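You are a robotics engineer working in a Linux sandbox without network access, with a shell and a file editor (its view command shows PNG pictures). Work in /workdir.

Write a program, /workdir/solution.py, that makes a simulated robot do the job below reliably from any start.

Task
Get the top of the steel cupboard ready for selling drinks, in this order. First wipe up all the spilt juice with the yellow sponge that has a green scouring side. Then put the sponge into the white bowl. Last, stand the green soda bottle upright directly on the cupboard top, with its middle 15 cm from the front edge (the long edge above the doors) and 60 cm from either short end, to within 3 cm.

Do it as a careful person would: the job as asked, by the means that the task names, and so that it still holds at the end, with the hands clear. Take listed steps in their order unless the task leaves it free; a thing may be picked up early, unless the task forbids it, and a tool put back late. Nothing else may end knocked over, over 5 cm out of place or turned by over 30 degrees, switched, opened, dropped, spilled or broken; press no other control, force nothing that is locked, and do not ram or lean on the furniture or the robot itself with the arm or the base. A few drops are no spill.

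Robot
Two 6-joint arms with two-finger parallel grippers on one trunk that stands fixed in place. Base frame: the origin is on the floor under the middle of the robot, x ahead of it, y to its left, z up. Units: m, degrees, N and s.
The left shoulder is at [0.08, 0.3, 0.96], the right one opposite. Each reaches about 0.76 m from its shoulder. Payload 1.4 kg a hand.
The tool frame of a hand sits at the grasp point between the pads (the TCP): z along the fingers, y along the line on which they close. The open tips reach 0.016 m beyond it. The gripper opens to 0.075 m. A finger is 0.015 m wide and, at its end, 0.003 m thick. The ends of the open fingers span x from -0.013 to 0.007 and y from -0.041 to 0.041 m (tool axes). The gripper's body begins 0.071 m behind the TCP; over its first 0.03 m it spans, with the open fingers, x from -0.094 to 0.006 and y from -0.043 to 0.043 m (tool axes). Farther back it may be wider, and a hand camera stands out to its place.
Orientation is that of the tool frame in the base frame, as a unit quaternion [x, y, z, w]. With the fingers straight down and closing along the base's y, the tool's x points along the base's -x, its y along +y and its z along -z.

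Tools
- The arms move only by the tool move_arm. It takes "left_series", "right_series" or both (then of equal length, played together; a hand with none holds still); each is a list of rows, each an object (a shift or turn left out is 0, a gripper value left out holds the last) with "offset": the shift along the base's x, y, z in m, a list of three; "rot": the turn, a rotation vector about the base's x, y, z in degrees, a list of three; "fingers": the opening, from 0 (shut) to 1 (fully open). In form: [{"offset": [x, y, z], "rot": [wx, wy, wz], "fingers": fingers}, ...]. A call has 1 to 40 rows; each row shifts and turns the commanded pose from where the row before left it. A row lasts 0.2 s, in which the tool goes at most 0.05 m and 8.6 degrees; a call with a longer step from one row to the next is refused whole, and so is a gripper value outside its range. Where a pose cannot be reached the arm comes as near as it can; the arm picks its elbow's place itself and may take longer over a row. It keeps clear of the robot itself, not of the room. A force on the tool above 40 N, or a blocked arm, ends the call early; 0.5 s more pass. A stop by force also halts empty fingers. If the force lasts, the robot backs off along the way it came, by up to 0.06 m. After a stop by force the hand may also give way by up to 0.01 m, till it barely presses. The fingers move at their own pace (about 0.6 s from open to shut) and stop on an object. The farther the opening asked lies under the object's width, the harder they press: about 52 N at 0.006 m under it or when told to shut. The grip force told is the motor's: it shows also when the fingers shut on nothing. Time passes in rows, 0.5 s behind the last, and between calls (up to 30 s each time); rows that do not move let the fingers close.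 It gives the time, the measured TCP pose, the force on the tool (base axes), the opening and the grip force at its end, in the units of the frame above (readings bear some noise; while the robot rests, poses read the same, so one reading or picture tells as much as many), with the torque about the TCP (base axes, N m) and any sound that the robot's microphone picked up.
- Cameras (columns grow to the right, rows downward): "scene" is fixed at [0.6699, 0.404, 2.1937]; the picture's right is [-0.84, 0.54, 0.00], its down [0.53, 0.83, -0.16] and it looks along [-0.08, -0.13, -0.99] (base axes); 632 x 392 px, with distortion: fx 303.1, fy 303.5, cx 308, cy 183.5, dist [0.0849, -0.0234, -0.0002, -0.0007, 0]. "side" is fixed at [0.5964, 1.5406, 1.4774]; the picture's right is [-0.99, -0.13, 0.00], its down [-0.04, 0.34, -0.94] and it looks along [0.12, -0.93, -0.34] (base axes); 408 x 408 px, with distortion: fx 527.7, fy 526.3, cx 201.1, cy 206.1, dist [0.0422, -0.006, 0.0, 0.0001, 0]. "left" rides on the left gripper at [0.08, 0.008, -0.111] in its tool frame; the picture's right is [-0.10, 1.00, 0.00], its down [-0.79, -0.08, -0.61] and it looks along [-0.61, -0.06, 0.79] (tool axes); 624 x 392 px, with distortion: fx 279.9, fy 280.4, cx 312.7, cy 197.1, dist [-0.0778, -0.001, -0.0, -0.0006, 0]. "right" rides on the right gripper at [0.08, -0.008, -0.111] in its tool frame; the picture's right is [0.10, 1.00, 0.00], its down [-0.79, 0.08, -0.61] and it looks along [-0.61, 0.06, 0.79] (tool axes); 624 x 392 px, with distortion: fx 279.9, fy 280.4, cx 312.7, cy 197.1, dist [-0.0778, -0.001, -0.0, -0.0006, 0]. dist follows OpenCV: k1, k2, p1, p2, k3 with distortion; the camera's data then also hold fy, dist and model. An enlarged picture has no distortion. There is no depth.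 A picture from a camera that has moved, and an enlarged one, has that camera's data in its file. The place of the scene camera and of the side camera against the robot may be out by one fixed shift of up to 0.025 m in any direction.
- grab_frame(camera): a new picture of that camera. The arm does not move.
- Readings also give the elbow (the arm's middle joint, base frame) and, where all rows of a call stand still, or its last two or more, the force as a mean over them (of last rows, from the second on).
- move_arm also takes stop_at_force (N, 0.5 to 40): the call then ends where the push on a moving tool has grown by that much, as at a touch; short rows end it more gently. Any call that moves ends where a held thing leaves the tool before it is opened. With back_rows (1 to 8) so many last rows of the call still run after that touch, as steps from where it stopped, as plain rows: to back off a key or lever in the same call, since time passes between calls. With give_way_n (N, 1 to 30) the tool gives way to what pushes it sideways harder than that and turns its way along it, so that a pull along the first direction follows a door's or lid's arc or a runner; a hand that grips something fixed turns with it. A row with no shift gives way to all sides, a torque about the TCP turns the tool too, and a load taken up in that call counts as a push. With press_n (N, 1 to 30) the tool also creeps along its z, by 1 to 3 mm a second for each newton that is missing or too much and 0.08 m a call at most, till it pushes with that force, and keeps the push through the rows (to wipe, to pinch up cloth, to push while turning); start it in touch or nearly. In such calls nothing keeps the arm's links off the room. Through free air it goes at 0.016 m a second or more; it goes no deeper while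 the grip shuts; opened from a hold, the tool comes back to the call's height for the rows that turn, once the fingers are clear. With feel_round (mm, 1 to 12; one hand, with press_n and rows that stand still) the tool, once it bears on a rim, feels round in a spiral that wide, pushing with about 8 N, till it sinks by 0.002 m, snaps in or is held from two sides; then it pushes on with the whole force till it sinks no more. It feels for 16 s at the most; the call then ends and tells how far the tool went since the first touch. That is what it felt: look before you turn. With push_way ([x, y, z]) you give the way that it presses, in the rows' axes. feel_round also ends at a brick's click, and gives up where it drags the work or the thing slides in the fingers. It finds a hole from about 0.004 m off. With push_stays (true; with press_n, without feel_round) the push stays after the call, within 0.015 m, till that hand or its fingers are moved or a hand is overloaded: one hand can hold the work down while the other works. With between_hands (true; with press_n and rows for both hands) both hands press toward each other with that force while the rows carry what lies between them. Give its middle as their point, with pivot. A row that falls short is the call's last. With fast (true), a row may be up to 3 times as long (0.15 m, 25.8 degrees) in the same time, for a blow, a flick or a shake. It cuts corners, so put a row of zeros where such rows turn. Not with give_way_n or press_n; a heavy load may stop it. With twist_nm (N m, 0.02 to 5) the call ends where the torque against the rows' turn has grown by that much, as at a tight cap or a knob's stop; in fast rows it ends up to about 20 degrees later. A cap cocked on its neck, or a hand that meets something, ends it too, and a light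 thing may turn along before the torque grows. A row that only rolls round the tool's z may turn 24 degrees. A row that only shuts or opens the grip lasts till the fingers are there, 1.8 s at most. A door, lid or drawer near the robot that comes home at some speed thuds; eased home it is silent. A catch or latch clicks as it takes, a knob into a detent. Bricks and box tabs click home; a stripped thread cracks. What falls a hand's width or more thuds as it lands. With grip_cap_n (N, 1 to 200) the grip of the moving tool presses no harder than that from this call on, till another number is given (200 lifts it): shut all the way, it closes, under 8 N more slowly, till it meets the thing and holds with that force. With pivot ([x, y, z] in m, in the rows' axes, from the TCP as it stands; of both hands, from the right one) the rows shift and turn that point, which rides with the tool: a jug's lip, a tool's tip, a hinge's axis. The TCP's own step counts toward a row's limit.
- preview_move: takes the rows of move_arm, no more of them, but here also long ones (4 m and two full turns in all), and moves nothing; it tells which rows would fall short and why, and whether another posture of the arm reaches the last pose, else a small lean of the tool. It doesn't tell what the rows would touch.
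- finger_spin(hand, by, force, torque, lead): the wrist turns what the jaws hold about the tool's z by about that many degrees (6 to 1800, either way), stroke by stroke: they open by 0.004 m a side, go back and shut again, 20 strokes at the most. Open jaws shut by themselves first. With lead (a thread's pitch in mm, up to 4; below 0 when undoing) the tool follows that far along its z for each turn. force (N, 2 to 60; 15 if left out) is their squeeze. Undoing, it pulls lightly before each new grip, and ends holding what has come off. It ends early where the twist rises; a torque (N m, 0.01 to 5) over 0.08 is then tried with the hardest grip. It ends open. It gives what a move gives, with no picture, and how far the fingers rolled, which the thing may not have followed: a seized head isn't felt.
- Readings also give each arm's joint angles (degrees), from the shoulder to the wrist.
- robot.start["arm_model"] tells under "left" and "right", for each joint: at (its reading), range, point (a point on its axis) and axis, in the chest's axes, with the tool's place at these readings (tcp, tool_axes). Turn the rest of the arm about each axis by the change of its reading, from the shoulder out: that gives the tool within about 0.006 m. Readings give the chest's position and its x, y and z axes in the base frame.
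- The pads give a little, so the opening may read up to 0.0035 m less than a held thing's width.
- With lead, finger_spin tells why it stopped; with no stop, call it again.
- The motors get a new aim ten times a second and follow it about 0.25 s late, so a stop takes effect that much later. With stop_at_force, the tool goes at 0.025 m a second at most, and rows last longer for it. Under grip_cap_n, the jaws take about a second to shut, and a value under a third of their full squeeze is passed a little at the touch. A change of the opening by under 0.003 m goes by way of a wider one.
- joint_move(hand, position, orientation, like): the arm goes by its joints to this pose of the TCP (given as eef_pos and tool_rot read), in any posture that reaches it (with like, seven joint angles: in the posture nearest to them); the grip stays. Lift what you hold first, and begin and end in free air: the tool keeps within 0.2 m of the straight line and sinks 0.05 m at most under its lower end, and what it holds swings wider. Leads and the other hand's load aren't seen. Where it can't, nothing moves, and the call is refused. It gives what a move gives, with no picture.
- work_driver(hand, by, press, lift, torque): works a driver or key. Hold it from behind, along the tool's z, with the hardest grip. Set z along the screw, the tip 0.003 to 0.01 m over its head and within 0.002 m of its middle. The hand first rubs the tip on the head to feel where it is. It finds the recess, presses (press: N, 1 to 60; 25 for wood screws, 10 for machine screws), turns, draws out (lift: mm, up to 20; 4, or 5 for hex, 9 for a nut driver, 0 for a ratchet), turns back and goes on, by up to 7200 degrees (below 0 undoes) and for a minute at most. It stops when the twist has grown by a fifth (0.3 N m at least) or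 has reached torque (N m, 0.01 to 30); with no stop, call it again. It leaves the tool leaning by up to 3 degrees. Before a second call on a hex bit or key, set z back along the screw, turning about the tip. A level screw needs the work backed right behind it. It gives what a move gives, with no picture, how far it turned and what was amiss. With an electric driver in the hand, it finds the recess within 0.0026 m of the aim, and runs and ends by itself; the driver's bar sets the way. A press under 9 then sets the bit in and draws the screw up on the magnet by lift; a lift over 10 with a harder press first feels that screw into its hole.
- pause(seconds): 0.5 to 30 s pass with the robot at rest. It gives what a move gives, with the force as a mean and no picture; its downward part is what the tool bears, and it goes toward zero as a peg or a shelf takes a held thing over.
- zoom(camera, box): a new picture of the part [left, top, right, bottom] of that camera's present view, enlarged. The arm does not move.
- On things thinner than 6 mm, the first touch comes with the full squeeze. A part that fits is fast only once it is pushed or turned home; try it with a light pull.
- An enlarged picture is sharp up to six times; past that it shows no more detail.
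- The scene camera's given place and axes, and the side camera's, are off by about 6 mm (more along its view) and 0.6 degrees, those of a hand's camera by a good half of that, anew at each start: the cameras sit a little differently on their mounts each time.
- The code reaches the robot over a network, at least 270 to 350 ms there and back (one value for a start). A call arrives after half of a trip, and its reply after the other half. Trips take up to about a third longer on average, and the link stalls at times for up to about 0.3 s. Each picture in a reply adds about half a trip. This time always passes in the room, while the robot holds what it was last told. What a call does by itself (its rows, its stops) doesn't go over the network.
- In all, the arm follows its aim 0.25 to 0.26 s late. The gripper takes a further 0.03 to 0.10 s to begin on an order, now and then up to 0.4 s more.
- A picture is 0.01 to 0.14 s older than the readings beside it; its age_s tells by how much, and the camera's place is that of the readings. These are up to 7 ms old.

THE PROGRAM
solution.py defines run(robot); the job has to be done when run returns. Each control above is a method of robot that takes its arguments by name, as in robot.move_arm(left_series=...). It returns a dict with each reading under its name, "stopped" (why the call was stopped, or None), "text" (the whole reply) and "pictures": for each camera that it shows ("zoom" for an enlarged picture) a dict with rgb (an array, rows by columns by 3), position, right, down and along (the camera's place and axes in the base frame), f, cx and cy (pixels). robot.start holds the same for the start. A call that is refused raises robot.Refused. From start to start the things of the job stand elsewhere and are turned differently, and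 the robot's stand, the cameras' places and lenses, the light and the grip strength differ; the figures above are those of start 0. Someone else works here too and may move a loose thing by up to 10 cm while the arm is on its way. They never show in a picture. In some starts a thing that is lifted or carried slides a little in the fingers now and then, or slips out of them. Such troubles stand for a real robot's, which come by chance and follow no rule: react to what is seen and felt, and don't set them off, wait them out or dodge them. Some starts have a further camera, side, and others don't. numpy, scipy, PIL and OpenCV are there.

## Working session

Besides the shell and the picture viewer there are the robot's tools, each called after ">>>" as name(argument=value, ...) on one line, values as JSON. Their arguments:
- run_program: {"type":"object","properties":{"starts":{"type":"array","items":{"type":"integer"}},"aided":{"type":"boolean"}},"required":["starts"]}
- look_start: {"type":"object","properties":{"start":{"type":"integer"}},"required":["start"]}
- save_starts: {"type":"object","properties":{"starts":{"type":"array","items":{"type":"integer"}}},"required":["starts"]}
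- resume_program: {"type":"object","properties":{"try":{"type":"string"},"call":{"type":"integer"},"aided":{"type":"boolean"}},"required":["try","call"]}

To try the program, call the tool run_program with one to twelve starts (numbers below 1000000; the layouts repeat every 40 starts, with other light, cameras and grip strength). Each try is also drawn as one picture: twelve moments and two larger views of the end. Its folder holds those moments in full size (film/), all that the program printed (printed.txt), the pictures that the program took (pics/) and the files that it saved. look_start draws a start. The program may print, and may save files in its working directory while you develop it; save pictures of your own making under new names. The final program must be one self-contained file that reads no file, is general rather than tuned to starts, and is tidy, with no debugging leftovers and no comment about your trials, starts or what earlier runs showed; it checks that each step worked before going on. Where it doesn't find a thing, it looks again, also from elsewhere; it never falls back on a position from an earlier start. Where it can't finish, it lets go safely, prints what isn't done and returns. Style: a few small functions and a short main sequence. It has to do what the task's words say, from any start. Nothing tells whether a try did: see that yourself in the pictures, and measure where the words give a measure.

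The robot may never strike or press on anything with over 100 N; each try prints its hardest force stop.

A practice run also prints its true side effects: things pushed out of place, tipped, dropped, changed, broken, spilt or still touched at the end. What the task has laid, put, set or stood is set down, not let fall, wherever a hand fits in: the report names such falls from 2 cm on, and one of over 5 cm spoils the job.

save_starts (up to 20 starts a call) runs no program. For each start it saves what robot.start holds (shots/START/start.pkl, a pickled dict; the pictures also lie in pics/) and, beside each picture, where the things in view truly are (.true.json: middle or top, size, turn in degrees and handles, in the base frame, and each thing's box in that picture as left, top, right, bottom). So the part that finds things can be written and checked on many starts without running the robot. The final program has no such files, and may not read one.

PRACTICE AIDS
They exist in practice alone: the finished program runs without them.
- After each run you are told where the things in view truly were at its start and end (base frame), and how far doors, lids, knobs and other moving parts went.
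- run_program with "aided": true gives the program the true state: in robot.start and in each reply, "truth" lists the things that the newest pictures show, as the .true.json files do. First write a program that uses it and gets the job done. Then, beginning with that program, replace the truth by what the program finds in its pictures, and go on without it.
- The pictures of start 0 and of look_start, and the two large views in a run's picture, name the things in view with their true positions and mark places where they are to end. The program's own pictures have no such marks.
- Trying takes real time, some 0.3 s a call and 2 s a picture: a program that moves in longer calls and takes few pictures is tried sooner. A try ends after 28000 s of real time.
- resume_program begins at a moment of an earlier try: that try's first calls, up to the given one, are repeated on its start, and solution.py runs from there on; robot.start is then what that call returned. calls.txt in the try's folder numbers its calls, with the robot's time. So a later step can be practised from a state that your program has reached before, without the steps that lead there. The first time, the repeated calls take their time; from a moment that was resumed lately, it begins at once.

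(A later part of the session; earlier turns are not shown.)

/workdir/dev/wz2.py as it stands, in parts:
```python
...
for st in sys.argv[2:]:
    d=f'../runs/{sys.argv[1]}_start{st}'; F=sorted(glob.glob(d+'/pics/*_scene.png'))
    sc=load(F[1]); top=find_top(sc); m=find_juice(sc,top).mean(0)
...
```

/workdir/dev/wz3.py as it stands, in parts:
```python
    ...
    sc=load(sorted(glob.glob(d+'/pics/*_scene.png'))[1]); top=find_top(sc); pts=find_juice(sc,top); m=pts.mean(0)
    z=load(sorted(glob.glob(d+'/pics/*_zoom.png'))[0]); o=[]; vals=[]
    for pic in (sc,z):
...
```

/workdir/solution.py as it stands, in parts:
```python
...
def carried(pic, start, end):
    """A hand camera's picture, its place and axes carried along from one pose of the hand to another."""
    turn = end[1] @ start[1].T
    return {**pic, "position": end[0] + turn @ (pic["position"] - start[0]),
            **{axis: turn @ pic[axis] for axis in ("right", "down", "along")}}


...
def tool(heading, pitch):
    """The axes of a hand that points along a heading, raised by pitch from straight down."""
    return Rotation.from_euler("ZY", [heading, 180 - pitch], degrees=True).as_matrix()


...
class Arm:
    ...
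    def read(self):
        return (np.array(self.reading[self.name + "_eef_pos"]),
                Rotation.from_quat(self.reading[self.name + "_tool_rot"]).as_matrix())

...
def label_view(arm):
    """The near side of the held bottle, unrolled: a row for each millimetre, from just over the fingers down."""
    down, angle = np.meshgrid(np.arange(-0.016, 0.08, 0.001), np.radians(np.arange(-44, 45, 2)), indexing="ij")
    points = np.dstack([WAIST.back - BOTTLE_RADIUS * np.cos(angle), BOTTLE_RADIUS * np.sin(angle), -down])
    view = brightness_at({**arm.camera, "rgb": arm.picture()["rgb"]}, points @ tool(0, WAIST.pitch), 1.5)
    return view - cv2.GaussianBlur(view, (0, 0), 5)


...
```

View /workdir/dev/v.png

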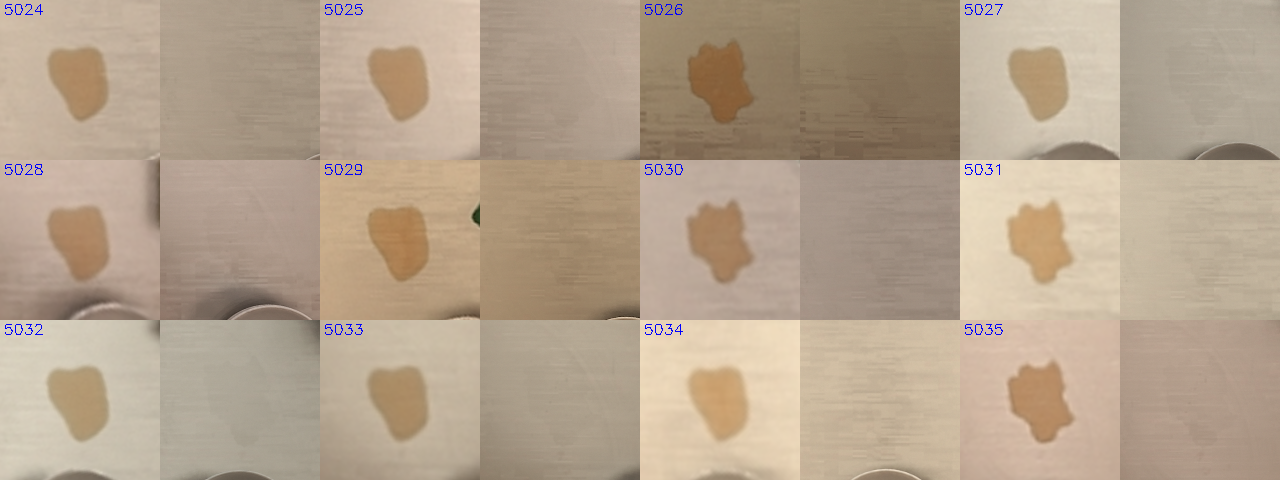

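>>> run_program(starts=[5036,5037,5038,5039,104729,233351,350377,481623,612983,777781,868019,999983])

```text
start 5036: the program ran to its end; ended at 174 s after 89 calls; force stops 0; side effects: none; picture: runs/056_start5036/film.png
truly, at the start (base frame, m): sponge middle [0.62, 0.297, 0.916]; cereal bowl middle [0.773, 0.233, 0.934], turned -93.0 degrees; soda bottle middle [0.57, -0.15, 1.02], turned 0.0 degrees; steel cupboard top top [0.742, 0.1, 0.9], turned -90.0 degrees; plastic plate middle [0.57, -0.15, 0.906], turned 0.0 degrees; dish cloth middle [0.651, 0.519, 0.901]; lid middle [0.57, -0.15, 1.132], turned 0.0 degrees; urn tap lever middle [0.703, -0.28, 1.073], turned to 0.0 degrees (shut 0.0, open 60.0); urn heat dial middle [0.75, -0.22, 0.951], turned to 180.0 degrees (shut 180.0, open 0.0); left steel cupboard sliding door middle [0.492, 0.366, 0.528], slid to 0.0 (shut 0.0, open 0.44); right steel cupboard sliding door middle [0.514, -0.166, 0.528], slid to 0.0 (shut 0.0, open 0.44)
truly, at the end (base frame, m): sponge middle [0.772, 0.233, 0.94]; cereal bowl middle [0.773, 0.233, 0.934], turned -93.0 degrees; soda bottle middle [0.595, 0.103, 1.016], turned 21.0 degrees; steel cupboard top top [0.742, 0.1, 0.9], turned -90.0 degrees; plastic plate middle [0.57, -0.15, 0.906], turned 0.0 degrees; lid middle [0.595, 0.103, 1.128], turned 21.0 degrees; urn tap lever middle [0.703, -0.28, 1.073], turned to 0.0 degrees (shut 0.0, open 60.0); dish cloth middle [0.651, 0.519, 0.901]; urn heat dial middle [0.75, -0.22, 0.951], turned to 180.0 degrees (shut 180.0, open 0.0)
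truly, parts that move: urn tap lever turns from 0 (shut) to 60 (open) degrees: 0 at the start, 0 to 0 on the way, 0 at the end; urn heat dial turns from 180 (shut) to 0 (open) degrees: 180 at the start, 180 to 180 on the way, 180 at the end; left steel cupboard sliding door slides from 0 (shut) to 440 (open) mm: 0 at the start, 0 to 0 on the way, 0 at the end; right steel cupboard sliding door slides from 0 (shut) to 440 (open) mm: 0 at the start, 0 to 0 on the way, 0 at the end; lunch box clip turns from 0 (shut) to 95 (open) degrees: 0 at the start, 0 to 0 on the way, 0 at the end; lunch box lid turns from 0 (shut) to 105 (open) degrees: -0 at the start, -0 to -0 on the way, -0 at the end; spray bottle trigger turns from 0 (shut) to 20 (open) degrees: -0 at the start, -0 to -0 on the way, -0 at the end
The job is done.

start 5037: the program ran to its end; ended at 196 s after 92 calls; force stops 0; side effects: none; picture: runs/056_start5037/film.png
truly, at the start (base frame, m): sponge middle [0.644, 0.278, 0.916]; cereal bowl middle [0.79, 0.211, 0.934], turned -89.0 degrees; soda bottle middle [0.57, -0.15, 1.02], turned 0.0 degrees; steel cupboard top top [0.742, 0.1, 0.9], turned -90.0 degrees; plastic plate middle [0.57, -0.15, 0.906], turned 0.0 degrees; dish cloth middle [0.651, 0.519, 0.901]; lid middle [0.57, -0.15, 1.132], turned 0.0 degrees; urn tap lever middle [0.703, -0.28, 1.073], turned to 0.0 degrees (shut 0.0, open 60.0); urn heat dial middle [0.75, -0.22, 0.951], turned to 180.0 degrees (shut 180.0, open 0.0); left steel cupboard sliding door middle [0.492, 0.366, 0.528], slid to 0.0 (shut 0.0, open 0.44); right steel cupboard sliding door middle [0.514, -0.166, 0.528], slid to 0.0 (shut 0.0, open 0.44)
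truly, at the end (base frame, m): sponge middle [0.775, 0.212, 0.944]; cereal bowl middle [0.788, 0.211, 0.934], turned -88.0 degrees; soda bottle middle [0.589, 0.091, 1.016], turned 21.0 degrees; steel cupboard top top [0.742, 0.1, 0.9], turned -90.0 degrees; plastic plate middle [0.57, -0.15, 0.906], turned 0.0 degrees; lid middle [0.589, 0.091, 1.128], turned 21.0 degrees; urn tap lever middle [0.703, -0.28, 1.073], turned to 0.0 degrees (shut 0.0, open 60.0); dish cloth middle [0.651, 0.519, 0.901]
truly, parts that move: urn tap lever turns from 0 (shut) to 60 (open) degrees: 0 at the start, 0 to 0 on the way, 0 at the end; urn heat dial turns from 180 (shut) to 0 (open) degrees: 180 at the start, 180 to 180 on the way, 180 at the end; left steel cupboard sliding door slides from 0 (shut) to 440 (open) mm: 0 at the start, 0 to 0 on the way, 0 at the end; right steel cupboard sliding door slides from 0 (shut) to 440 (open) mm: 0 at the start, 0 to 0 on the way, 0 at the end; lunch box clip turns from 0 (shut) to 95 (open) degrees: 0 at the start, 0 to 0 on the way, 0 at the end; lunch box lid turns from 0 (shut) to 105 (open) degrees: -0 at the start, -0 to -0 on the way, -0 at the end
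The job is done.

start 5038: the program ran to its end; ended at 215 s after 100 calls; force stops 0; side effects: none; picture: runs/056_start5038/film.png
truly, at the start (base frame, m): sponge middle [0.537, 0.318, 0.916]; cereal bowl middle [0.781, 0.305, 0.934], turned -85.0 degrees; soda bottle middle [0.57, -0.1, 1.02], turned 0.0 degrees; steel cupboard top top [0.742, 0.15, 0.9], turned -90.0 degrees; plastic plate middle [0.57, -0.1, 0.906], turned 0.0 degrees; lid middle [0.57, -0.1, 1.132], turned 0.0 degrees; urn tap lever middle [0.703, -0.23, 1.073], turned to 0.0 degrees (shut 0.0, open 60.0); urn heat dial middle [0.75, -0.17, 0.951], turned to 180.0 degrees (shut 180.0, open 0.0); dish cloth middle [0.651, 0.569, 0.901]; right steel cupboard sliding door middle [0.514, -0.116, 0.528], slid to 0.0 (shut 0.0, open 0.44)
truly, at the end (base frame, m): sponge middle [0.783, 0.306, 0.941]; cereal bowl middle [0.78, 0.305, 0.934], turned -83.0 degrees; soda bottle middle [0.595, 0.156, 1.016], turned 27.0 degrees; steel cupboard top top [0.742, 0.15, 0.9], turned -90.0 degrees; lid middle [0.595, 0.156, 1.128], turned 27.0 degrees; plastic plate middle [0.57, -0.1, 0.906], turned 0.0 degrees; urn tap lever middle [0.703, -0.23, 1.073], turned to 0.0 degrees (shut 0.0, open 60.0); dish cloth middle [0.651, 0.569, 0.901]
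truly, parts that move: urn tap lever turns from 0 (shut) to 60 (open) degrees: 0 at the start, 0 to 0 on the way, 0 at the end; urn heat dial turns from 180 (shut) to 0 (open) degrees: 180 at the start, 180 to 180 on the way, 180 at the end; right steel cupboard sliding door slides from 0 (shut) to 440 (open) mm: 0 at the start, 0 to 0 on the way, 0 at the end; lunch box clip turns from 0 (shut) to 95 (open) degrees: 0 at the start, 0 to 0 on the way, 0 at the end; lunch box lid turns from 0 (shut) to 105 (open) degrees: -0 at the start, -0 to -0 on the way, -0 at the end; left steel cupboard sliding door slides from 0 (shut) to 440 (open) mm: 0 at the start, 0 to 0 on the way, 0 at the end; spray bottle trigger turns from 0 (shut) to 20 (open) degrees: -0 at the start, -0 to -0 on the way, -0 at the end
The job is done.

start 5039: the program ran to its end; ended at 210 s after 102 calls; force stops 0; side effects: none; picture: runs/056_start5039/film.png
truly, at the start (base frame, m): sponge middle [0.567, 0.263, 0.916]; cereal bowl middle [0.764, 0.254, 0.934], turned 123.0 degrees; soda bottle middle [0.57, -0.15, 1.02], turned 0.0 degrees; steel cupboard top top [0.742, 0.1, 0.9], turned -90.0 degrees; plastic plate middle [0.57, -0.15, 0.906], turned 0.0 degrees; dish cloth middle [0.651, 0.519, 0.901]; lid middle [0.57, -0.15, 1.132], turned 0.0 degrees; urn tap lever middle [0.703, -0.28, 1.073], turned to 0.0 degrees (shut 0.0, open 60.0); urn heat dial middle [0.75, -0.22, 0.951], turned to 180.0 degrees (shut 180.0, open 0.0); left steel cupboard sliding door middle [0.492, 0.366, 0.528], slid to 0.0 (shut 0.0, open 0.44); right steel cupboard sliding door middle [0.514, -0.166, 0.528], slid to 0.0 (shut 0.0, open 0.44)
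truly, at the end (base frame, m): sponge middle [0.762, 0.254, 0.941]; cereal bowl middle [0.764, 0.254, 0.934], turned 123.0 degrees; soda bottle middle [0.596, 0.098, 1.016], turned 21.0 degrees; steel cupboard top top [0.742, 0.1, 0.9], turned -90.0 degrees; plastic plate middle [0.57, -0.15, 0.906], turned 0.0 degrees; lid middle [0.596, 0.098, 1.128], turned 21.0 degrees; urn tap lever middle [0.703, -0.28, 1.073], turned to 0.0 degrees (shut 0.0, open 60.0); dish cloth middle [0.651, 0.519, 0.901]; urn heat dial middle [0.75, -0.22, 0.951], turned to 180.0 degrees (shut 180.0, open 0.0)
truly, parts that move: urn tap lever turns from 0 (shut) to 60 (open) degrees: 0 at the start, 0 to 0 on the way, 0 at the end; urn heat dial turns from 180 (shut) to 0 (open) degrees: 180 at the start, 180 to 180 on the way, 180 at the end; left steel cupboard sliding door slides from 0 (shut) to 440 (open) mm: 0 at the start, 0 to 0 on the way, 0 at the end; right steel cupboard sliding door slides from 0 (shut) to 440 (open) mm: 0 at the start, 0 to 0 on the way, 0 at the end; lunch box clip turns from 0 (shut) to 95 (open) degrees: 0 at the start, 0 to 0 on the way, 0 at the end; lunch box lid turns from 0 (shut) to 105 (open) degrees: -0 at the start, -0 to -0 on the way, -0 at the end; spray bottle trigger turns from 0 (shut) to 20 (open) degrees: -0 at the start, -0 to -0 on the way, -0 at the end
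The job is done.

start 104729: the program ran to its end; ended at 199 s after 96 calls; force stops 0; side effects: none; picture: runs/056_start104729/film.png
truly, at the start (base frame, m): sponge middle [0.561, 0.354, 0.916]; cereal bowl middle [0.791, 0.111, 0.934], turned -96.0 degrees; soda bottle middle [0.57, -0.1, 1.02], turned 0.0 degrees; steel cupboard top top [0.742, 0.15, 0.9], turned -90.0 degrees; plastic plate middle [0.57, -0.1, 0.906], turned 0.0 degrees; lid middle [0.57, -0.1, 1.132], turned 0.0 degrees; urn tap lever middle [0.703, -0.23, 1.073], turned to 0.0 degrees (shut 0.0, open 60.0); dish cloth middle [0.651, 0.569, 0.901]; urn heat dial middle [0.75, -0.17, 0.951], turned to 180.0 degrees (shut 180.0, open 0.0); right steel cupboard sliding door middle [0.514, -0.116, 0.528], slid to 0.0 (shut 0.0, open 0.44); left steel cupboard sliding door middle [0.492, 0.416, 0.528], slid to 0.0 (shut 0.0, open 0.44)
truly, at the end (base frame, m): sponge middle [0.79, 0.114, 0.941]; cereal bowl middle [0.791, 0.111, 0.934], turned -96.0 degrees; soda bottle middle [0.596, 0.15, 1.016], turned 20.0 degrees; steel cupboard top top [0.742, 0.15, 0.9], turned -90.0 degrees; lid middle [0.596, 0.15, 1.128], turned 20.0 degrees; plastic plate middle [0.57, -0.1, 0.906], turned 0.0 degrees; urn tap lever middle [0.703, -0.23, 1.073], turned to 0.0 degrees (shut 0.0, open 60.0); dish cloth middle [0.651, 0.569, 0.901]
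truly, parts that move: urn tap lever turns from 0 (shut) to 60 (open) degrees: 0 at the start, 0 to 0 on the way, 0 at the end; urn heat dial turns from 180 (shut) to 0 (open) degrees: 180 at the start, 180 to 180 on the way, 180 at the end; right steel cupboard sliding door slides from 0 (shut) to 440 (open) mm: 0 at the start, 0 to 0 on the way, 0 at the end; left steel cupboard sliding door slides from 0 (shut) to 440 (open) mm: 0 at the start, 0 to 0 on the way, 0 at the end; lunch box clip turns from 0 (shut) to 95 (open) degrees: 0 at the start, 0 to 0 on the way, 0 at the end; lunch box lid turns from 0 (shut) to 105 (open) degrees: -0 at the start, -0 to -0 on the way, -0 at the end
The job is done.

start 233351: the program ran to its end; ended at 244 s after 113 calls; force stops 0; side effects: none; picture: runs/056_start233351/film.png
truly, at the start (base frame, m): sponge middle [0.662, 0.281, 0.916]; cereal bowl middle [0.825, 0.195, 0.934], turned -103.0 degrees; soda bottle middle [0.62, -0.15, 1.02], turned 0.0 degrees; steel cupboard top top [0.792, 0.1, 0.9], turned -90.0 degrees; plastic plate middle [0.62, -0.15, 0.906], turned 0.0 degrees; lid middle [0.62, -0.15, 1.132], turned 0.0 degrees; dish cloth middle [0.701, 0.519, 0.901]; left steel cupboard sliding door middle [0.542, 0.366, 0.528], slid to 0.0 (shut 0.0, open 0.44); urn tap lever middle [0.753, -0.28, 1.073], turned to 0.0 degrees (shut 0.0, open 60.0); right steel cupboard sliding door middle [0.564, -0.166, 0.528], slid to 0.0 (shut 0.0, open 0.44); urn heat dial middle [0.8, -0.22, 0.951], turned to 180.0 degrees (shut 180.0, open 0.0)
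truly, at the end (base frame, m): sponge middle [0.818, 0.2, 0.942]; cereal bowl middle [0.825, 0.195, 0.934], turned -103.0 degrees; soda bottle middle [0.644, 0.104, 1.016], turned 25.0 degrees; steel cupboard top top [0.792, 0.1, 0.9], turned -90.0 degrees; plastic plate middle [0.62, -0.15, 0.906], turned 0.0 degrees; lid middle [0.644, 0.104, 1.128], turned 25.0 degrees; dish cloth middle [0.701, 0.519, 0.901]; urn tap lever middle [0.753, -0.28, 1.073], turned to 0.0 degrees (shut 0.0, open 60.0)
truly, parts that move: left steel cupboard sliding door slides from 0 (shut) to 440 (open) mm: 0 at the start, 0 to 0 on the way, 0 at the end; urn tap lever turns from 0 (shut) to 60 (open) degrees: 0 at the start, 0 to 0 on the way, 0 at the end; right steel cupboard sliding door slides from 0 (shut) to 440 (open) mm: 0 at the start, 0 to 0 on the way, 0 at the end; urn heat dial turns from 180 (shut) to 0 (open) degrees: 180 at the start, 180 to 180 on the way, 180 at the end; lunch box clip turns from 0 (shut) to 95 (open) degrees: 0 at the start, 0 to 0 on the way, 0 at the end; lunch box lid turns from 0 (shut) to 105 (open) degrees: -0 at the start, -0 to -0 on the way, -0 at the end
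The job is done.

start 350377: the program ran to its end; ended at 196 s after 95 calls; force stops 0; side effects: none; picture: runs/056_start350377/film.png
truly, at the start (base frame, m): sponge middle [0.507, 0.227, 0.916]; cereal bowl middle [0.787, 0.066, 0.934], turned 83.0 degrees; soda bottle middle [0.57, -0.15, 1.02], turned 0.0 degrees; steel cupboard top top [0.742, 0.1, 0.9], turned -90.0 degrees; plastic plate middle [0.57, -0.15, 0.906], turned 0.0 degrees; dish cloth middle [0.651, 0.519, 0.901]; lid middle [0.57, -0.15, 1.132], turned 0.0 degrees; urn tap lever middle [0.703, -0.28, 1.073], turned to 0.0 degrees (shut 0.0, open 60.0); urn heat dial middle [0.75, -0.22, 0.951], turned to 180.0 degrees (shut 180.0, open 0.0); left steel cupboard sliding door middle [0.492, 0.366, 0.528], slid to 0.0 (shut 0.0, open 0.44); right steel cupboard sliding door middle [0.514, -0.166, 0.528], slid to 0.0 (shut 0.0, open 0.44)
truly, at the end (base frame, m): sponge middle [0.78, 0.069, 0.941]; cereal bowl middle [0.786, 0.066, 0.934], turned 85.0 degrees; soda bottle middle [0.593, 0.089, 1.016], turned 21.0 degrees; steel cupboard top top [0.742, 0.1, 0.9], turned -90.0 degrees; plastic plate middle [0.57, -0.15, 0.906], turned 0.0 degrees; urn tap lever middle [0.703, -0.28, 1.073], turned to 0.0 degrees (shut 0.0, open 60.0); dish cloth middle [0.651, 0.519, 0.901]; lid middle [0.593, 0.089, 1.128], turned 21.0 degrees; urn heat dial middle [0.75, -0.22, 0.951], turned to 180.0 degrees (shut 180.0, open 0.0)
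truly, parts that move: urn tap lever turns from 0 (shut) to 60 (open) degrees: 0 at the start, 0 to 0 on the way, 0 at the end; urn heat dial turns from 180 (shut) to 0 (open) degrees: 180 at the start, 180 to 180 on the way, 180 at the end; left steel cupboard sliding door slides from 0 (shut) to 440 (open) mm: 0 at the start, 0 to 0 on the way, 0 at the end; right steel cupboard sliding door slides from 0 (shut) to 440 (open) mm: 0 at the start, 0 to 0 on the way, 0 at the end; lunch box clip turns from 0 (shut) to 95 (open) degrees: 0 at the start, 0 to 0 on the way, 0 at the end; lunch box lid turns from 0 (shut) to 105 (open) degrees: -0 at the start, -0 to -0 on the way, -0 at the end
The job is done.

start 481623: the program ran to its end; ended at 175 s after 84 calls; force stops 0; side effects: none; picture: runs/056_start481623/film.png
truly, at the start (base frame, m): sponge middle [0.551, 0.113, 0.916]; cereal bowl middle [0.758, -0.045, 0.934], turned 79.0 degrees; soda bottle middle [0.57, -0.25, 1.02], turned 0.0 degrees; steel cupboard top top [0.742, 0.0, 0.9], turned -90.0 degrees; plastic plate middle [0.57, -0.25, 0.906], turned 0.0 degrees; dish cloth middle [0.651, 0.419, 0.901]; lid middle [0.57, -0.25, 1.132], turned 0.0 degrees; urn heat dial middle [0.75, -0.32, 0.951], turned to 180.0 degrees (shut 180.0, open 0.0); urn tap lever middle [0.703, -0.38, 1.073], turned to 0.0 degrees (shut 0.0, open 60.0); left steel cupboard sliding door middle [0.492, 0.266, 0.528], slid to 0.0 (shut 0.0, open 0.44); right steel cupboard sliding door middle [0.514, -0.266, 0.528], slid to 0.0 (shut 0.0, open 0.44)
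truly, at the end (base frame, m): sponge middle [0.738, -0.035, 0.95]; cereal bowl middle [0.758, -0.045, 0.934], turned 79.0 degrees; soda bottle middle [0.592, 0.003, 1.016], turned 23.0 degrees; steel cupboard top top [0.742, 0.0, 0.9], turned -90.0 degrees; plastic plate middle [0.57, -0.25, 0.906], turned 0.0 degrees; dish cloth middle [0.651, 0.419, 0.901]; urn tap lever middle [0.703, -0.38, 1.073], turned to 0.0 degrees (shut 0.0, open 60.0); urn heat dial middle [0.75, -0.32, 0.951], turned to 180.0 degrees (shut 180.0, open 0.0)
truly, parts that move: urn heat dial turns from 180 (shut) to 0 (open) degrees: 180 at the start, 180 to 180 on the way, 180 at the end; urn tap lever turns from 0 (shut) to 60 (open) degrees: 0 at the start, 0 to 0 on the way, 0 at the end; left steel cupboard sliding door slides from 0 (shut) to 440 (open) mm: 0 at the start, 0 to 0 on the way, 0 at the end; right steel cupboard sliding door slides from 0 (shut) to 440 (open) mm: 0 at the start, 0 to 0 on the way, 0 at the end; lunch box clip turns from 0 (shut) to 95 (open) degrees: 0 at the start, 0 to 0 on the way, 0 at the end; lunch box lid turns from 0 (shut) to 105 (open) degrees: -0 at the start, -0 to -0 on the way, -0 at the end
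The job is done.

start 612983: the program ran to its end; ended at 272 s after 125 calls; force stops 0; side effects: none; picture: runs/056_start612983/film.png
truly, at the start (base frame, m): sponge middle [0.551, 0.113, 0.916]; cereal bowl middle [0.758, -0.045, 0.934], turned 79.0 degrees; soda bottle middle [0.57, -0.25, 1.02], turned 0.0 degrees; steel cupboard top top [0.742, 0.0, 0.9], turned -90.0 degrees; plastic plate middle [0.57, -0.25, 0.906], turned 0.0 degrees; dish cloth middle [0.651, 0.419, 0.901]; lid middle [0.57, -0.25, 1.132], turned 0.0 degrees; urn heat dial middle [0.75, -0.32, 0.951], turned to 180.0 degrees (shut 180.0, open 0.0); urn tap lever middle [0.703, -0.38, 1.073], turned to 0.0 degrees (shut 0.0, open 60.0); left steel cupboard sliding door middle [0.492, 0.266, 0.528], slid to 0.0 (shut 0.0, open 0.44); right steel cupboard sliding door middle [0.514, -0.266, 0.528], slid to 0.0 (shut 0.0, open 0.44)
truly, at the end (base frame, m): sponge middle [0.748, -0.042, 0.942]; cereal bowl middle [0.757, -0.044, 0.934], turned 81.0 degrees; soda bottle middle [0.591, -0.008, 1.016], turned 22.0 degrees; steel cupboard top top [0.742, 0.0, 0.9], turned -90.0 degrees; plastic plate middle [0.57, -0.25, 0.906], turned 0.0 degrees; dish cloth middle [0.651, 0.419, 0.901]; urn tap lever middle [0.703, -0.38, 1.073], turned to 0.0 degrees (shut 0.0, open 60.0); urn heat dial middle [0.75, -0.32, 0.951], turned to 180.0 degrees (shut 180.0, open 0.0); lid middle [0.591, -0.008, 1.128], turned 22.0 degrees
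truly, parts that move: urn heat dial turns from 180 (shut) to 0 (open) degrees: 180 at the start, 180 to 180 on the way, 180 at the end; urn tap lever turns from 0 (shut) to 60 (open) degrees: 0 at the start, 0 to 0 on the way, 0 at the end; left steel cupboard sliding door slides from 0 (shut) to 440 (open) mm: 0 at the start, 0 to 0 on the way, 0 at the end; right steel cupboard sliding door slides from 0 (shut) to 440 (open) mm: 0 at the start, 0 to 0 on the way, 0 at the end; lunch box clip turns from 0 (shut) to 95 (open) degrees: 0 at the start, 0 to 0 on the way, 0 at the end; lunch box lid turns from 0 (shut) to 105 (open) degrees: -0 at the start, -0 to -0 on the way, -0 at the end
Trying again: the fingers get no hold of the sponge
The job is done.

start 777781: the program ran to its end; ended at 202 s after 94 calls; force stops 0; side effects: none; picture: runs/056_start777781/film.png
truly, at the start (base frame, m): sponge middle [0.494, 0.293, 0.916]; cereal bowl middle [0.753, 0.189, 0.934], turned 82.0 degrees; soda bottle middle [0.57, -0.15, 1.02], turned 0.0 degrees; steel cupboard top top [0.742, 0.1, 0.9], turned -90.0 degrees; plastic plate middle [0.57, -0.15, 0.906], turned 0.0 degrees; lid middle [0.57, -0.15, 1.132], turned 0.0 degrees; urn tap lever middle [0.703, -0.28, 1.073], turned to 0.0 degrees (shut 0.0, open 60.0); urn heat dial middle [0.75, -0.22, 0.951], turned to 180.0 degrees (shut 180.0, open 0.0); dish cloth middle [0.651, 0.519, 0.901]; right steel cupboard sliding door middle [0.514, -0.166, 0.528], slid to 0.0 (shut 0.0, open 0.44)
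truly, at the end (base frame, m): sponge middle [0.75, 0.19, 0.941]; cereal bowl middle [0.753, 0.189, 0.934], turned 82.0 degrees; soda bottle middle [0.59, 0.1, 1.016], turned 20.0 degrees; steel cupboard top top [0.742, 0.1, 0.9], turned -90.0 degrees; plastic plate middle [0.57, -0.15, 0.906], turned 0.0 degrees; lid middle [0.59, 0.1, 1.128], turned 20.0 degrees; urn tap lever middle [0.703, -0.28, 1.073], turned to 0.0 degrees (shut 0.0, open 60.0); dish cloth middle [0.651, 0.519, 0.901]; urn heat dial middle [0.75, -0.22, 0.951], turned to 180.0 degrees (shut 180.0, open 0.0)
truly, parts that move: urn tap lever turns from 0 (shut) to 60 (open) degrees: 0 at the start, 0 to 0 on the way, 0 at the end; urn heat dial turns from 180 (shut) to 0 (open) degrees: 180 at the start, 180 to 180 on the way, 180 at the end; right steel cupboard sliding door slides from 0 (shut) to 440 (open) mm: 0 at the start, 0 to 0 on the way, 0 at the end; lunch box clip turns from 0 (shut) to 95 (open) degrees: 0 at the start, 0 to 0 on the way, 0 at the end; lunch box lid turns from 0 (shut) to 105 (open) degrees: -0 at the start, -0 to -0 on the way, -0 at the end; left steel cupboard sliding door slides from 0 (shut) to 440 (open) mm: 0 at the start, 0 to 0 on the way, 0 at the end
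The job is done.

start 868019: the program ran to its end; ended at 208 s after 97 calls; force stops 0; side effects: none; picture: runs/056_start868019/film.png
truly, at the start (base frame, m): sponge middle [0.713, 0.298, 0.916]; cereal bowl middle [0.759, 0.094, 0.934], turned -86.0 degrees; soda bottle middle [0.57, -0.15, 1.02], turned 0.0 degrees; steel cupboard top top [0.742, 0.1, 0.9], turned -90.0 degrees; plastic plate middle [0.57, -0.15, 0.906], turned 0.0 degrees; dish cloth middle [0.651, 0.519, 0.901]; lid middle [0.57, -0.15, 1.132], turned 0.0 degrees; urn tap lever middle [0.703, -0.28, 1.073], turned to 0.0 degrees (shut 0.0, open 60.0); urn heat dial middle [0.75, -0.22, 0.951], turned to 180.0 degrees (shut 180.0, open 0.0); left steel cupboard sliding door middle [0.492, 0.366, 0.528], slid to 0.0 (shut 0.0, open 0.44); right steel cupboard sliding door middle [0.514, -0.166, 0.528], slid to 0.0 (shut 0.0, open 0.44)
truly, at the end (base frame, m): sponge middle [0.756, 0.097, 0.941]; cereal bowl middle [0.756, 0.095, 0.934], turned -81.0 degrees; soda bottle middle [0.589, 0.092, 1.016], turned 21.0 degrees; steel cupboard top top [0.742, 0.1, 0.9], turned -90.0 degrees; plastic plate middle [0.57, -0.15, 0.906], turned 0.0 degrees; lid middle [0.589, 0.092, 1.128], turned 21.0 degrees; urn tap lever middle [0.703, -0.28, 1.073], turned to 0.0 degrees (shut 0.0, open 60.0); dish cloth middle [0.651, 0.519, 0.901]
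truly, parts that move: urn tap lever turns from 0 (shut) to 60 (open) degrees: 0 at the start, 0 to 0 on the way, 0 at the end; urn heat dial turns from 180 (shut) to 0 (open) degrees: 180 at the start, 180 to 180 on the way, 180 at the end; left steel cupboard sliding door slides from 0 (shut) to 440 (open) mm: 0 at the start, 0 to 0 on the way, 0 at the end; right steel cupboard sliding door slides from 0 (shut) to 440 (open) mm: 0 at the start, 0 to 0 on the way, 0 at the end; lunch box clip turns from 0 (shut) to 95 (open) degrees: 0 at the start, 0 to 0 on the way, 0 at the end; lunch box lid turns from 0 (shut) to 105 (open) degrees: -0 at the start, -0 to -0 on the way, -0 at the end; spray bottle trigger turns from 0 (shut) to 20 (open) degrees: -0 at the start, -0 to -0 on the way, -0 at the end
The job is done.

start 999983: the program ran to its end; ended at 179 s after 86 calls; force stops 0; side effects: none; picture: runs/056_start999983/film.png
truly, at the start (base frame, m): sponge middle [0.551, 0.113, 0.916]; cereal bowl middle [0.758, -0.045, 0.934], turned 79.0 degrees; soda bottle middle [0.57, -0.25, 1.02], turned 0.0 degrees; steel cupboard top top [0.742, 0.0, 0.9], turned -90.0 degrees; plastic plate middle [0.57, -0.25, 0.906], turned 0.0 degrees; dish cloth middle [0.651, 0.419, 0.901]; lid middle [0.57, -0.25, 1.132], turned 0.0 degrees; urn heat dial middle [0.75, -0.32, 0.951], turned to 180.0 degrees (shut 180.0, open 0.0); urn tap lever middle [0.703, -0.38, 1.073], turned to 0.0 degrees (shut 0.0, open 60.0); right steel cupboard sliding door middle [0.514, -0.266, 0.528], slid to 0.0 (shut 0.0, open 0.44); left steel cupboard sliding door middle [0.492, 0.266, 0.528], slid to 0.0 (shut 0.0, open 0.44)
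truly, at the end (base frame, m): sponge middle [0.736, -0.038, 0.95]; cereal bowl middle [0.757, -0.046, 0.934], turned 77.0 degrees; soda bottle middle [0.593, -0.002, 1.016], turned 23.0 degrees; steel cupboard top top [0.742, 0.0, 0.9], turned -90.0 degrees; plastic plate middle [0.57, -0.25, 0.906], turned 0.0 degrees; dish cloth middle [0.651, 0.419, 0.901]; urn tap lever middle [0.703, -0.38, 1.073], turned to 0.0 degrees (shut 0.0, open 60.0); urn heat dial middle [0.75, -0.32, 0.951], turned to 180.0 degrees (shut 180.0, open 0.0); lid middle [0.593, -0.002, 1.128], turned 23.0 degrees
truly, parts that move: urn heat dial turns from 180 (shut) to 0 (open) degrees: 180 at the start, 180 to 180 on the way, 180 at the end; urn tap lever turns from 0 (shut) to 60 (open) degrees: 0 at the start, 0 to 0 on the way, 0 at the end; right steel cupboard sliding door slides from 0 (shut) to 440 (open) mm: 0 at the start, 0 to 0 on the way, 0 at the end; left steel cupboard sliding door slides from 0 (shut) to 440 (open) mm: 0 at the start, 0 to 0 on the way, 0 at the end; lunch box clip turns from 0 (shut) to 95 (open) degrees: 0 at the start, 0 to 0 on the way, 0 at the end; lunch box lid turns from 0 (shut) to 105 (open) degrees: -0 at the start, -0 to -0 on the way, -0 at the end
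The job is done.
```

```bash
cd /workdir/dev; python3 wz3.py 056; cat > bz.py <<'EOF'
import sys,glob,numpy as np,cv2
from PIL import Image
ims=[]
for st in sys.argv[2:]:
    d=f'../runs/{sys.argv[1]}_start{st}'
    z=sorted(glob.glob(d+'/pics/*_zoom.png'))[-1]
    im=np.array(Image.open(z).convert('RGB')); h,w=im.shape[:2]; s=min(h,w)
    im=im[(h-s)//2:(h+s)//2,(w-s)//2:(w+s)//2]; im=cv2.resize(im,(320,320),interpolation=cv2.INTER_AREA).copy()
    cv2.putText(im,st,(3,14),0,0.5,(0,0,255),1); ims.append(im)
while len(ims)%4: ims.append(ims[0]*0)
cv2.imwrite('v2.png',np.vstack([np.hstack(ims[i:i+4]) for i in range(0,len(ims),4)])[...,::-1])
EOF
python3 bz.py 056 481623 999983 612983 5037; ls ../runs/056_start481623/film ../runs/056_start481623/pics | tr '\n' ' '
```

```text
104729 before 0.319 after 0.002 (0.6%) worst spot 0.016; bright -0.006
233351 before 0.341 after 0.001 (0.4%) worst spot 0.043; bright -0.007
350377 before 0.347 after 0.005 (1.5%) worst spot 0.020; bright -0.019
481623 before 0.280 after -0.001 (-0.2%) worst spot 0.009; bright -0.006
5036 before 0.330 after 0.001 (0.3%) worst spot 0.035; bright 0.000
5037 before 0.343 after 0.002 (0.7%) worst spot 0.014; bright -0.006
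5038 before 0.310 after 0.001 (0.4%) worst spot 0.010; bright -0.011
5039 before 0.357 after 0.004 (1.1%) worst spot 0.042; bright -0.007
612983 before 0.286 after 0.000 (0.0%) worst spot 0.007; bright -0.006
777781 before 0.301 after 0.003 (1.1%) worst spot 0.017; bright -0.019
868019 before 0.295 after 0.003 (1.1%) worst spot 0.014; bright -0.012
999983 before 0.270 after 0.000 (0.0%) worst spot 0.011; bright -0.006
../runs/056_start481623/film: 00_0s.png 01_11s.png 02_19s.png 03_31s.png 04_43s.png 05_60s.png 06_75s.png 07_97s.png 08_120s.png 09_129s.png 10_163s.png 11_175s.png  ../runs/056_start481623/pics: 000_left.json 000_left.png 000_right.json 000_right.png 000_scene.json 000_scene.png 000_side.json 000_side.png 007_scene.json 007_scene.png 008_scene.json 008_scene.png 009_scene.json 009_scene.png 010_scene.json 010_scene.png 013_left.json 013_left.png 014_scene.json 014_scene.png 017_left.json 017_left.png 020_left.json 020_left.png 025_scene.json 025_scene.png 029_scene.json 029_scene.png 031_scene.json 031_scene.png 040_scene.json 040_scene.png 044_zoom.json 044_zoom.png 045_scene.json 045_scene.png 046_scene.json 046_scene.png 051_left.json 051_left.png 061_scene.json 061_scene.png 063_scene.json 063_scene.png 072_scene.json 072_scene.png 073_zoom.json 073_zoom.png 074_scene.json 074_scene.png 076_right.json 076_right.png 079_right.json 079_right.png 081_scene.json 081_scene.png 084_right.json 084_right.png 087_right.json 087_right.png 089_right.json 089_right.png 091_right.json 091_right.png 094_right.json 094_right.png 096_right.json 096_right.png 104_scene.json 104_scene.png 
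```

View /workdir/dev/v2.png

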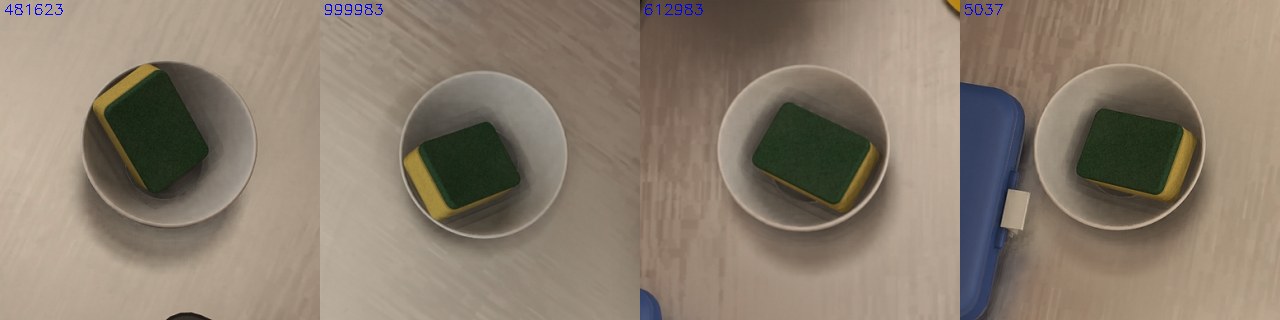

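View /workdir/runs/056_start612983/film.png

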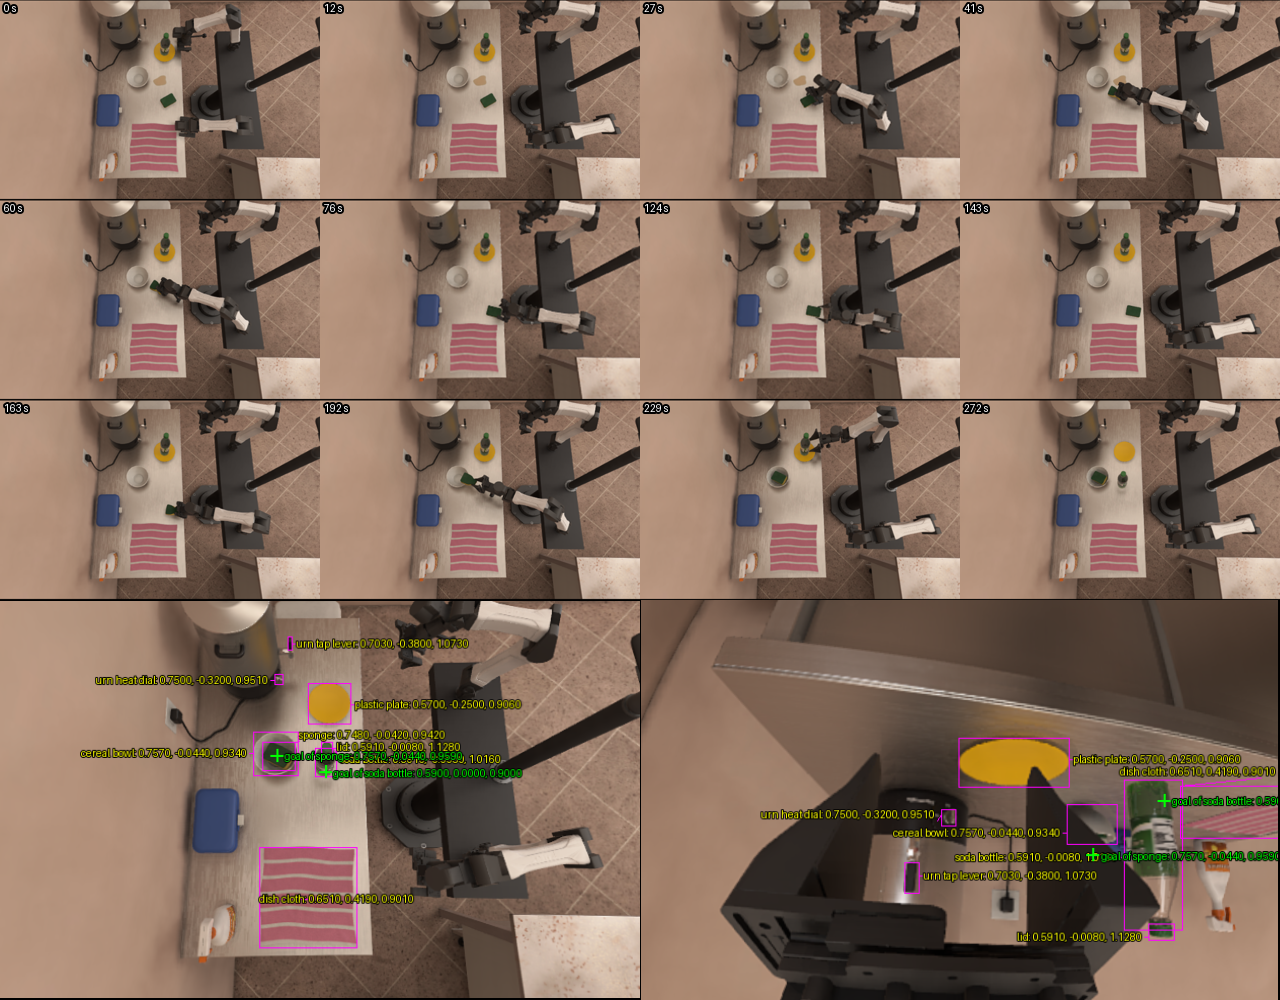

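```bash
cd /workdir; awk '{printf "%s:%s:%s ", $1,$2,substr($4,1,4)}' runs/056_start612983/calls.txt; echo; ls runs/056_start612983/pics/*.png | xargs -n1 basename | tr '\n' ' '
```

```text
1:2.1:move 2:5.4:move 3:7.7:move 4:10.9:move 5:11.4:grab 6:12.1:grab 7:12.7:grab 8:13.3:grab 9:19.4:move 10:19.7:grab 11:20.3:grab 12:22.4:move 13:23.7:move 14:24.2:grab 15:26.8:move 16:30.1:move 17:32.7:move 18:33.1:grab 19:34.7:move 20:40.2:move 21:40.6:grab 22:42.7:move 23:43.1:grab 24:45.0:move 25:46.7:move 26:51.0:move 27:53.5:move 28:57.2:move 29:59.8:move 30:60.1:grab 31:62.6:move 32:67.7:move 33:68.0:zoom 34:68.6:grab 35:69.2:grab 36:71.8:move 37:73.4:move 38:75.6:move 39:77.0:move 40:77.3:grab 41:78.9:move 42:79.3:grab 43:85.7:move 44:89.4:move 45:90.9:move 46:97.2:move 47:97.5:grab 48:99.0:move 49:99.3:grab 50:105.8:move 51:109.5:move 52:111.0:move 53:117.5:move 54:117.8:grab 55:124.3:move 56:128.1:move 57:129.6:move 58:130.9:move 59:132.2:move 60:135.4:move 61:141.6:move 62:142.0:grab 63:142.6:zoom 64:143.1:grab 65:143.7:grab 66:147.4:move 67:147.8:grab 68:148.3:grab 69:150.1:move 70:151.4:move 71:151.8:grab 72:153.3:move 73:153.7:grab 74:156.4:move 75:160.3:move 76:162.5:move 77:162.9:grab 78:163.5:grab 79:166.2:move 80:167.8:move 81:169.8:move 82:171.2:move 83:171.5:grab 84:178.0:move 85:181.5:move 86:183.5:move 87:186.5:move 88:192.0:move 89:192.3:grab 90:197.6:move 91:198.0:grab 92:202.6:move 93:204.5:move 94:206.1:move 95:207.5:move 96:210.4:move 97:216.1:move 98:216.4:grab 99:217.0:zoom 100:217.5:grab 101:222.3:move 102:222.8:grab 103:225.3:move 104:225.6:grab 105:228.5:move 106:228.8:grab 107:231.8:move 108:233.9:move 109:234.3:grab 110:237.8:move 111:238.2:grab 112:241.1:move 113:241.5:grab 114:244.4:move 115:244.8:grab 116:247.7:move 117:248.0:grab 118:250.9:move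 119:251.2:grab 120:259.5:move 121:261.0:move 122:262.5:move 123:266.2:move 124:271.5:move 125:271.8:grab 
000_left.png 000_right.png 000_scene.png 000_side.png 007_scene.png 008_scene.png 009_scene.png 010_scene.png 013_left.png 014_scene.png 017_left.png 023_scene.png 027_scene.png 029_scene.png 038_scene.png 042_zoom.png 043_scene.png 044_scene.png 050_left.png 052_left.png 059_left.png 061_left.png 068_left.png 079_scene.png 080_zoom.png 081_scene.png 082_scene.png 084_left.png 085_scene.png 088_left.png 090_left.png 095_scene.png 096_scene.png 101_left.png 109_scene.png 111_scene.png 119_scene.png 120_zoom.png 121_scene.png 123_right.png 125_right.png 127_scene.png 130_right.png 132_right.png 135_right.png 137_right.png 139_right.png 141_right.png 148_scene.png 
```

```bash
cd /workdir/dev; cat > sl.py <<'EOF'
import sys,glob,json,os,types,numpy as np,cv2
from PIL import Image
src=open('/workdir/solution.py').read(); S={}; exec(src,S); globals().update(S)
def load(f):
    j=json.load(open(f[:-3]+'json')); j={k:(np.array(v) if isinstance(v,list) else v) for k,v in j.items()}; j['rgb']=np.array(Image.open(f).convert('RGB')); return j
out=[]
for d in sorted(glob.glob('../runs/05[3-6]_start*')):
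    F=sorted(glob.glob(d+'/pics/*.png')); last=max(i for i,f in enumerate(F) if 'zoom' in f)
    groups=[[]]
    for f in F[last+1:]:
        if 'scene' in f: groups.append([])
        else: groups[-1].append(f)
    groups=[g for g in groups if g]; res=[]
    for g in groups[1::2]:
        name='left' if 'left' in g[0] else 'right'
        cam=carried(load(f'{d}/pics/000_{name}.png'),(np.array([0.399,0.3 if name=='left' else -0.301,0.884]),tool(0,0)),(np.zeros(3),np.eye(3)))
        V=[label_view(types.SimpleNamespace(camera=cam,picture=lambda f=f:load(f))) for f in g]
        L=[cv2.matchTemplate(v,V[0][4:40,7:-7],cv2.TM_CCOEFF_NORMED).max(1) for v in V[1:]]
        res.append((name[0],len(g),max([int(l.argmax())-4 for l in L],default=0)))
    same=open(d+'/solution.py').read()==src
    out.append((d.split('start')[1],res,same))
print('all ran this file:',all(o[2] for o in out),len(out))
print(' '.join(f"{s}:{'+'.join(f'{a}{n}/{m}' for a,n,m in r)}" for s,r,_ in out))
m=[max(x[2] for x in r) for _,r,_ in out]; print('slid >=5 mm:',sum(v>=5 for v in m),'max',max(m))
EOF
python3 sl.py; cat ../runs/05[3-6]_start*/printed.txt | sort | uniq -c; md5sum ../solution.py
```

```text
all ran this file: True 48
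5000:r6/0 5001:r6/0+l1/0 5002:r7/33+l1/0 5003:r6/0 5004:r6/0 5005:r6/0 5006:r6/0 5007:r6/0 5008:r6/0+l1/0 5009:r6/1+l1/0 5010:r6/0 5011:r6/0 5012:r6/0+l1/0 5013:r6/0 5014:r6/0 5015:r6/0 5016:r6/5 5017:r6/0 5018:r6/0 5019:r6/0 5020:r6/3 5021:r6/0 5022:r2/0+r6/0 5023:r6/0 5024:r6/0 5025:r6/0+l1/0 5026:r6/0 5027:r6/0 5028:r6/0+l1/0 5029:r7/31+l1/0 5030:r6/0 5031:r6/0+l1/0 5032:r6/0 5033:r6/0 5034:r6/0 5035:r6/0 104729:r6/0 233351:r6/1+l1/0+l1/0 350377:r6/0 481623:r6/0 5036:r6/0 5037:r6/0 5038:r6/0+l1/0 5039:r6/0 612983:r6/0 777781:r6/0 868019:r6/0 999983:r6/0
slid >=5 mm: 3 max 33
     48 The job is done.
      1 Trying again: the fingers get no hold of the sponge
      1 Trying again: the right arm stopped: stopped in row 9 (right hand): the arm was blocked; the commanded pose is now the measured one
3d864073aaefb92bbb5d6db3a0cbcf64  ../solution.py
```

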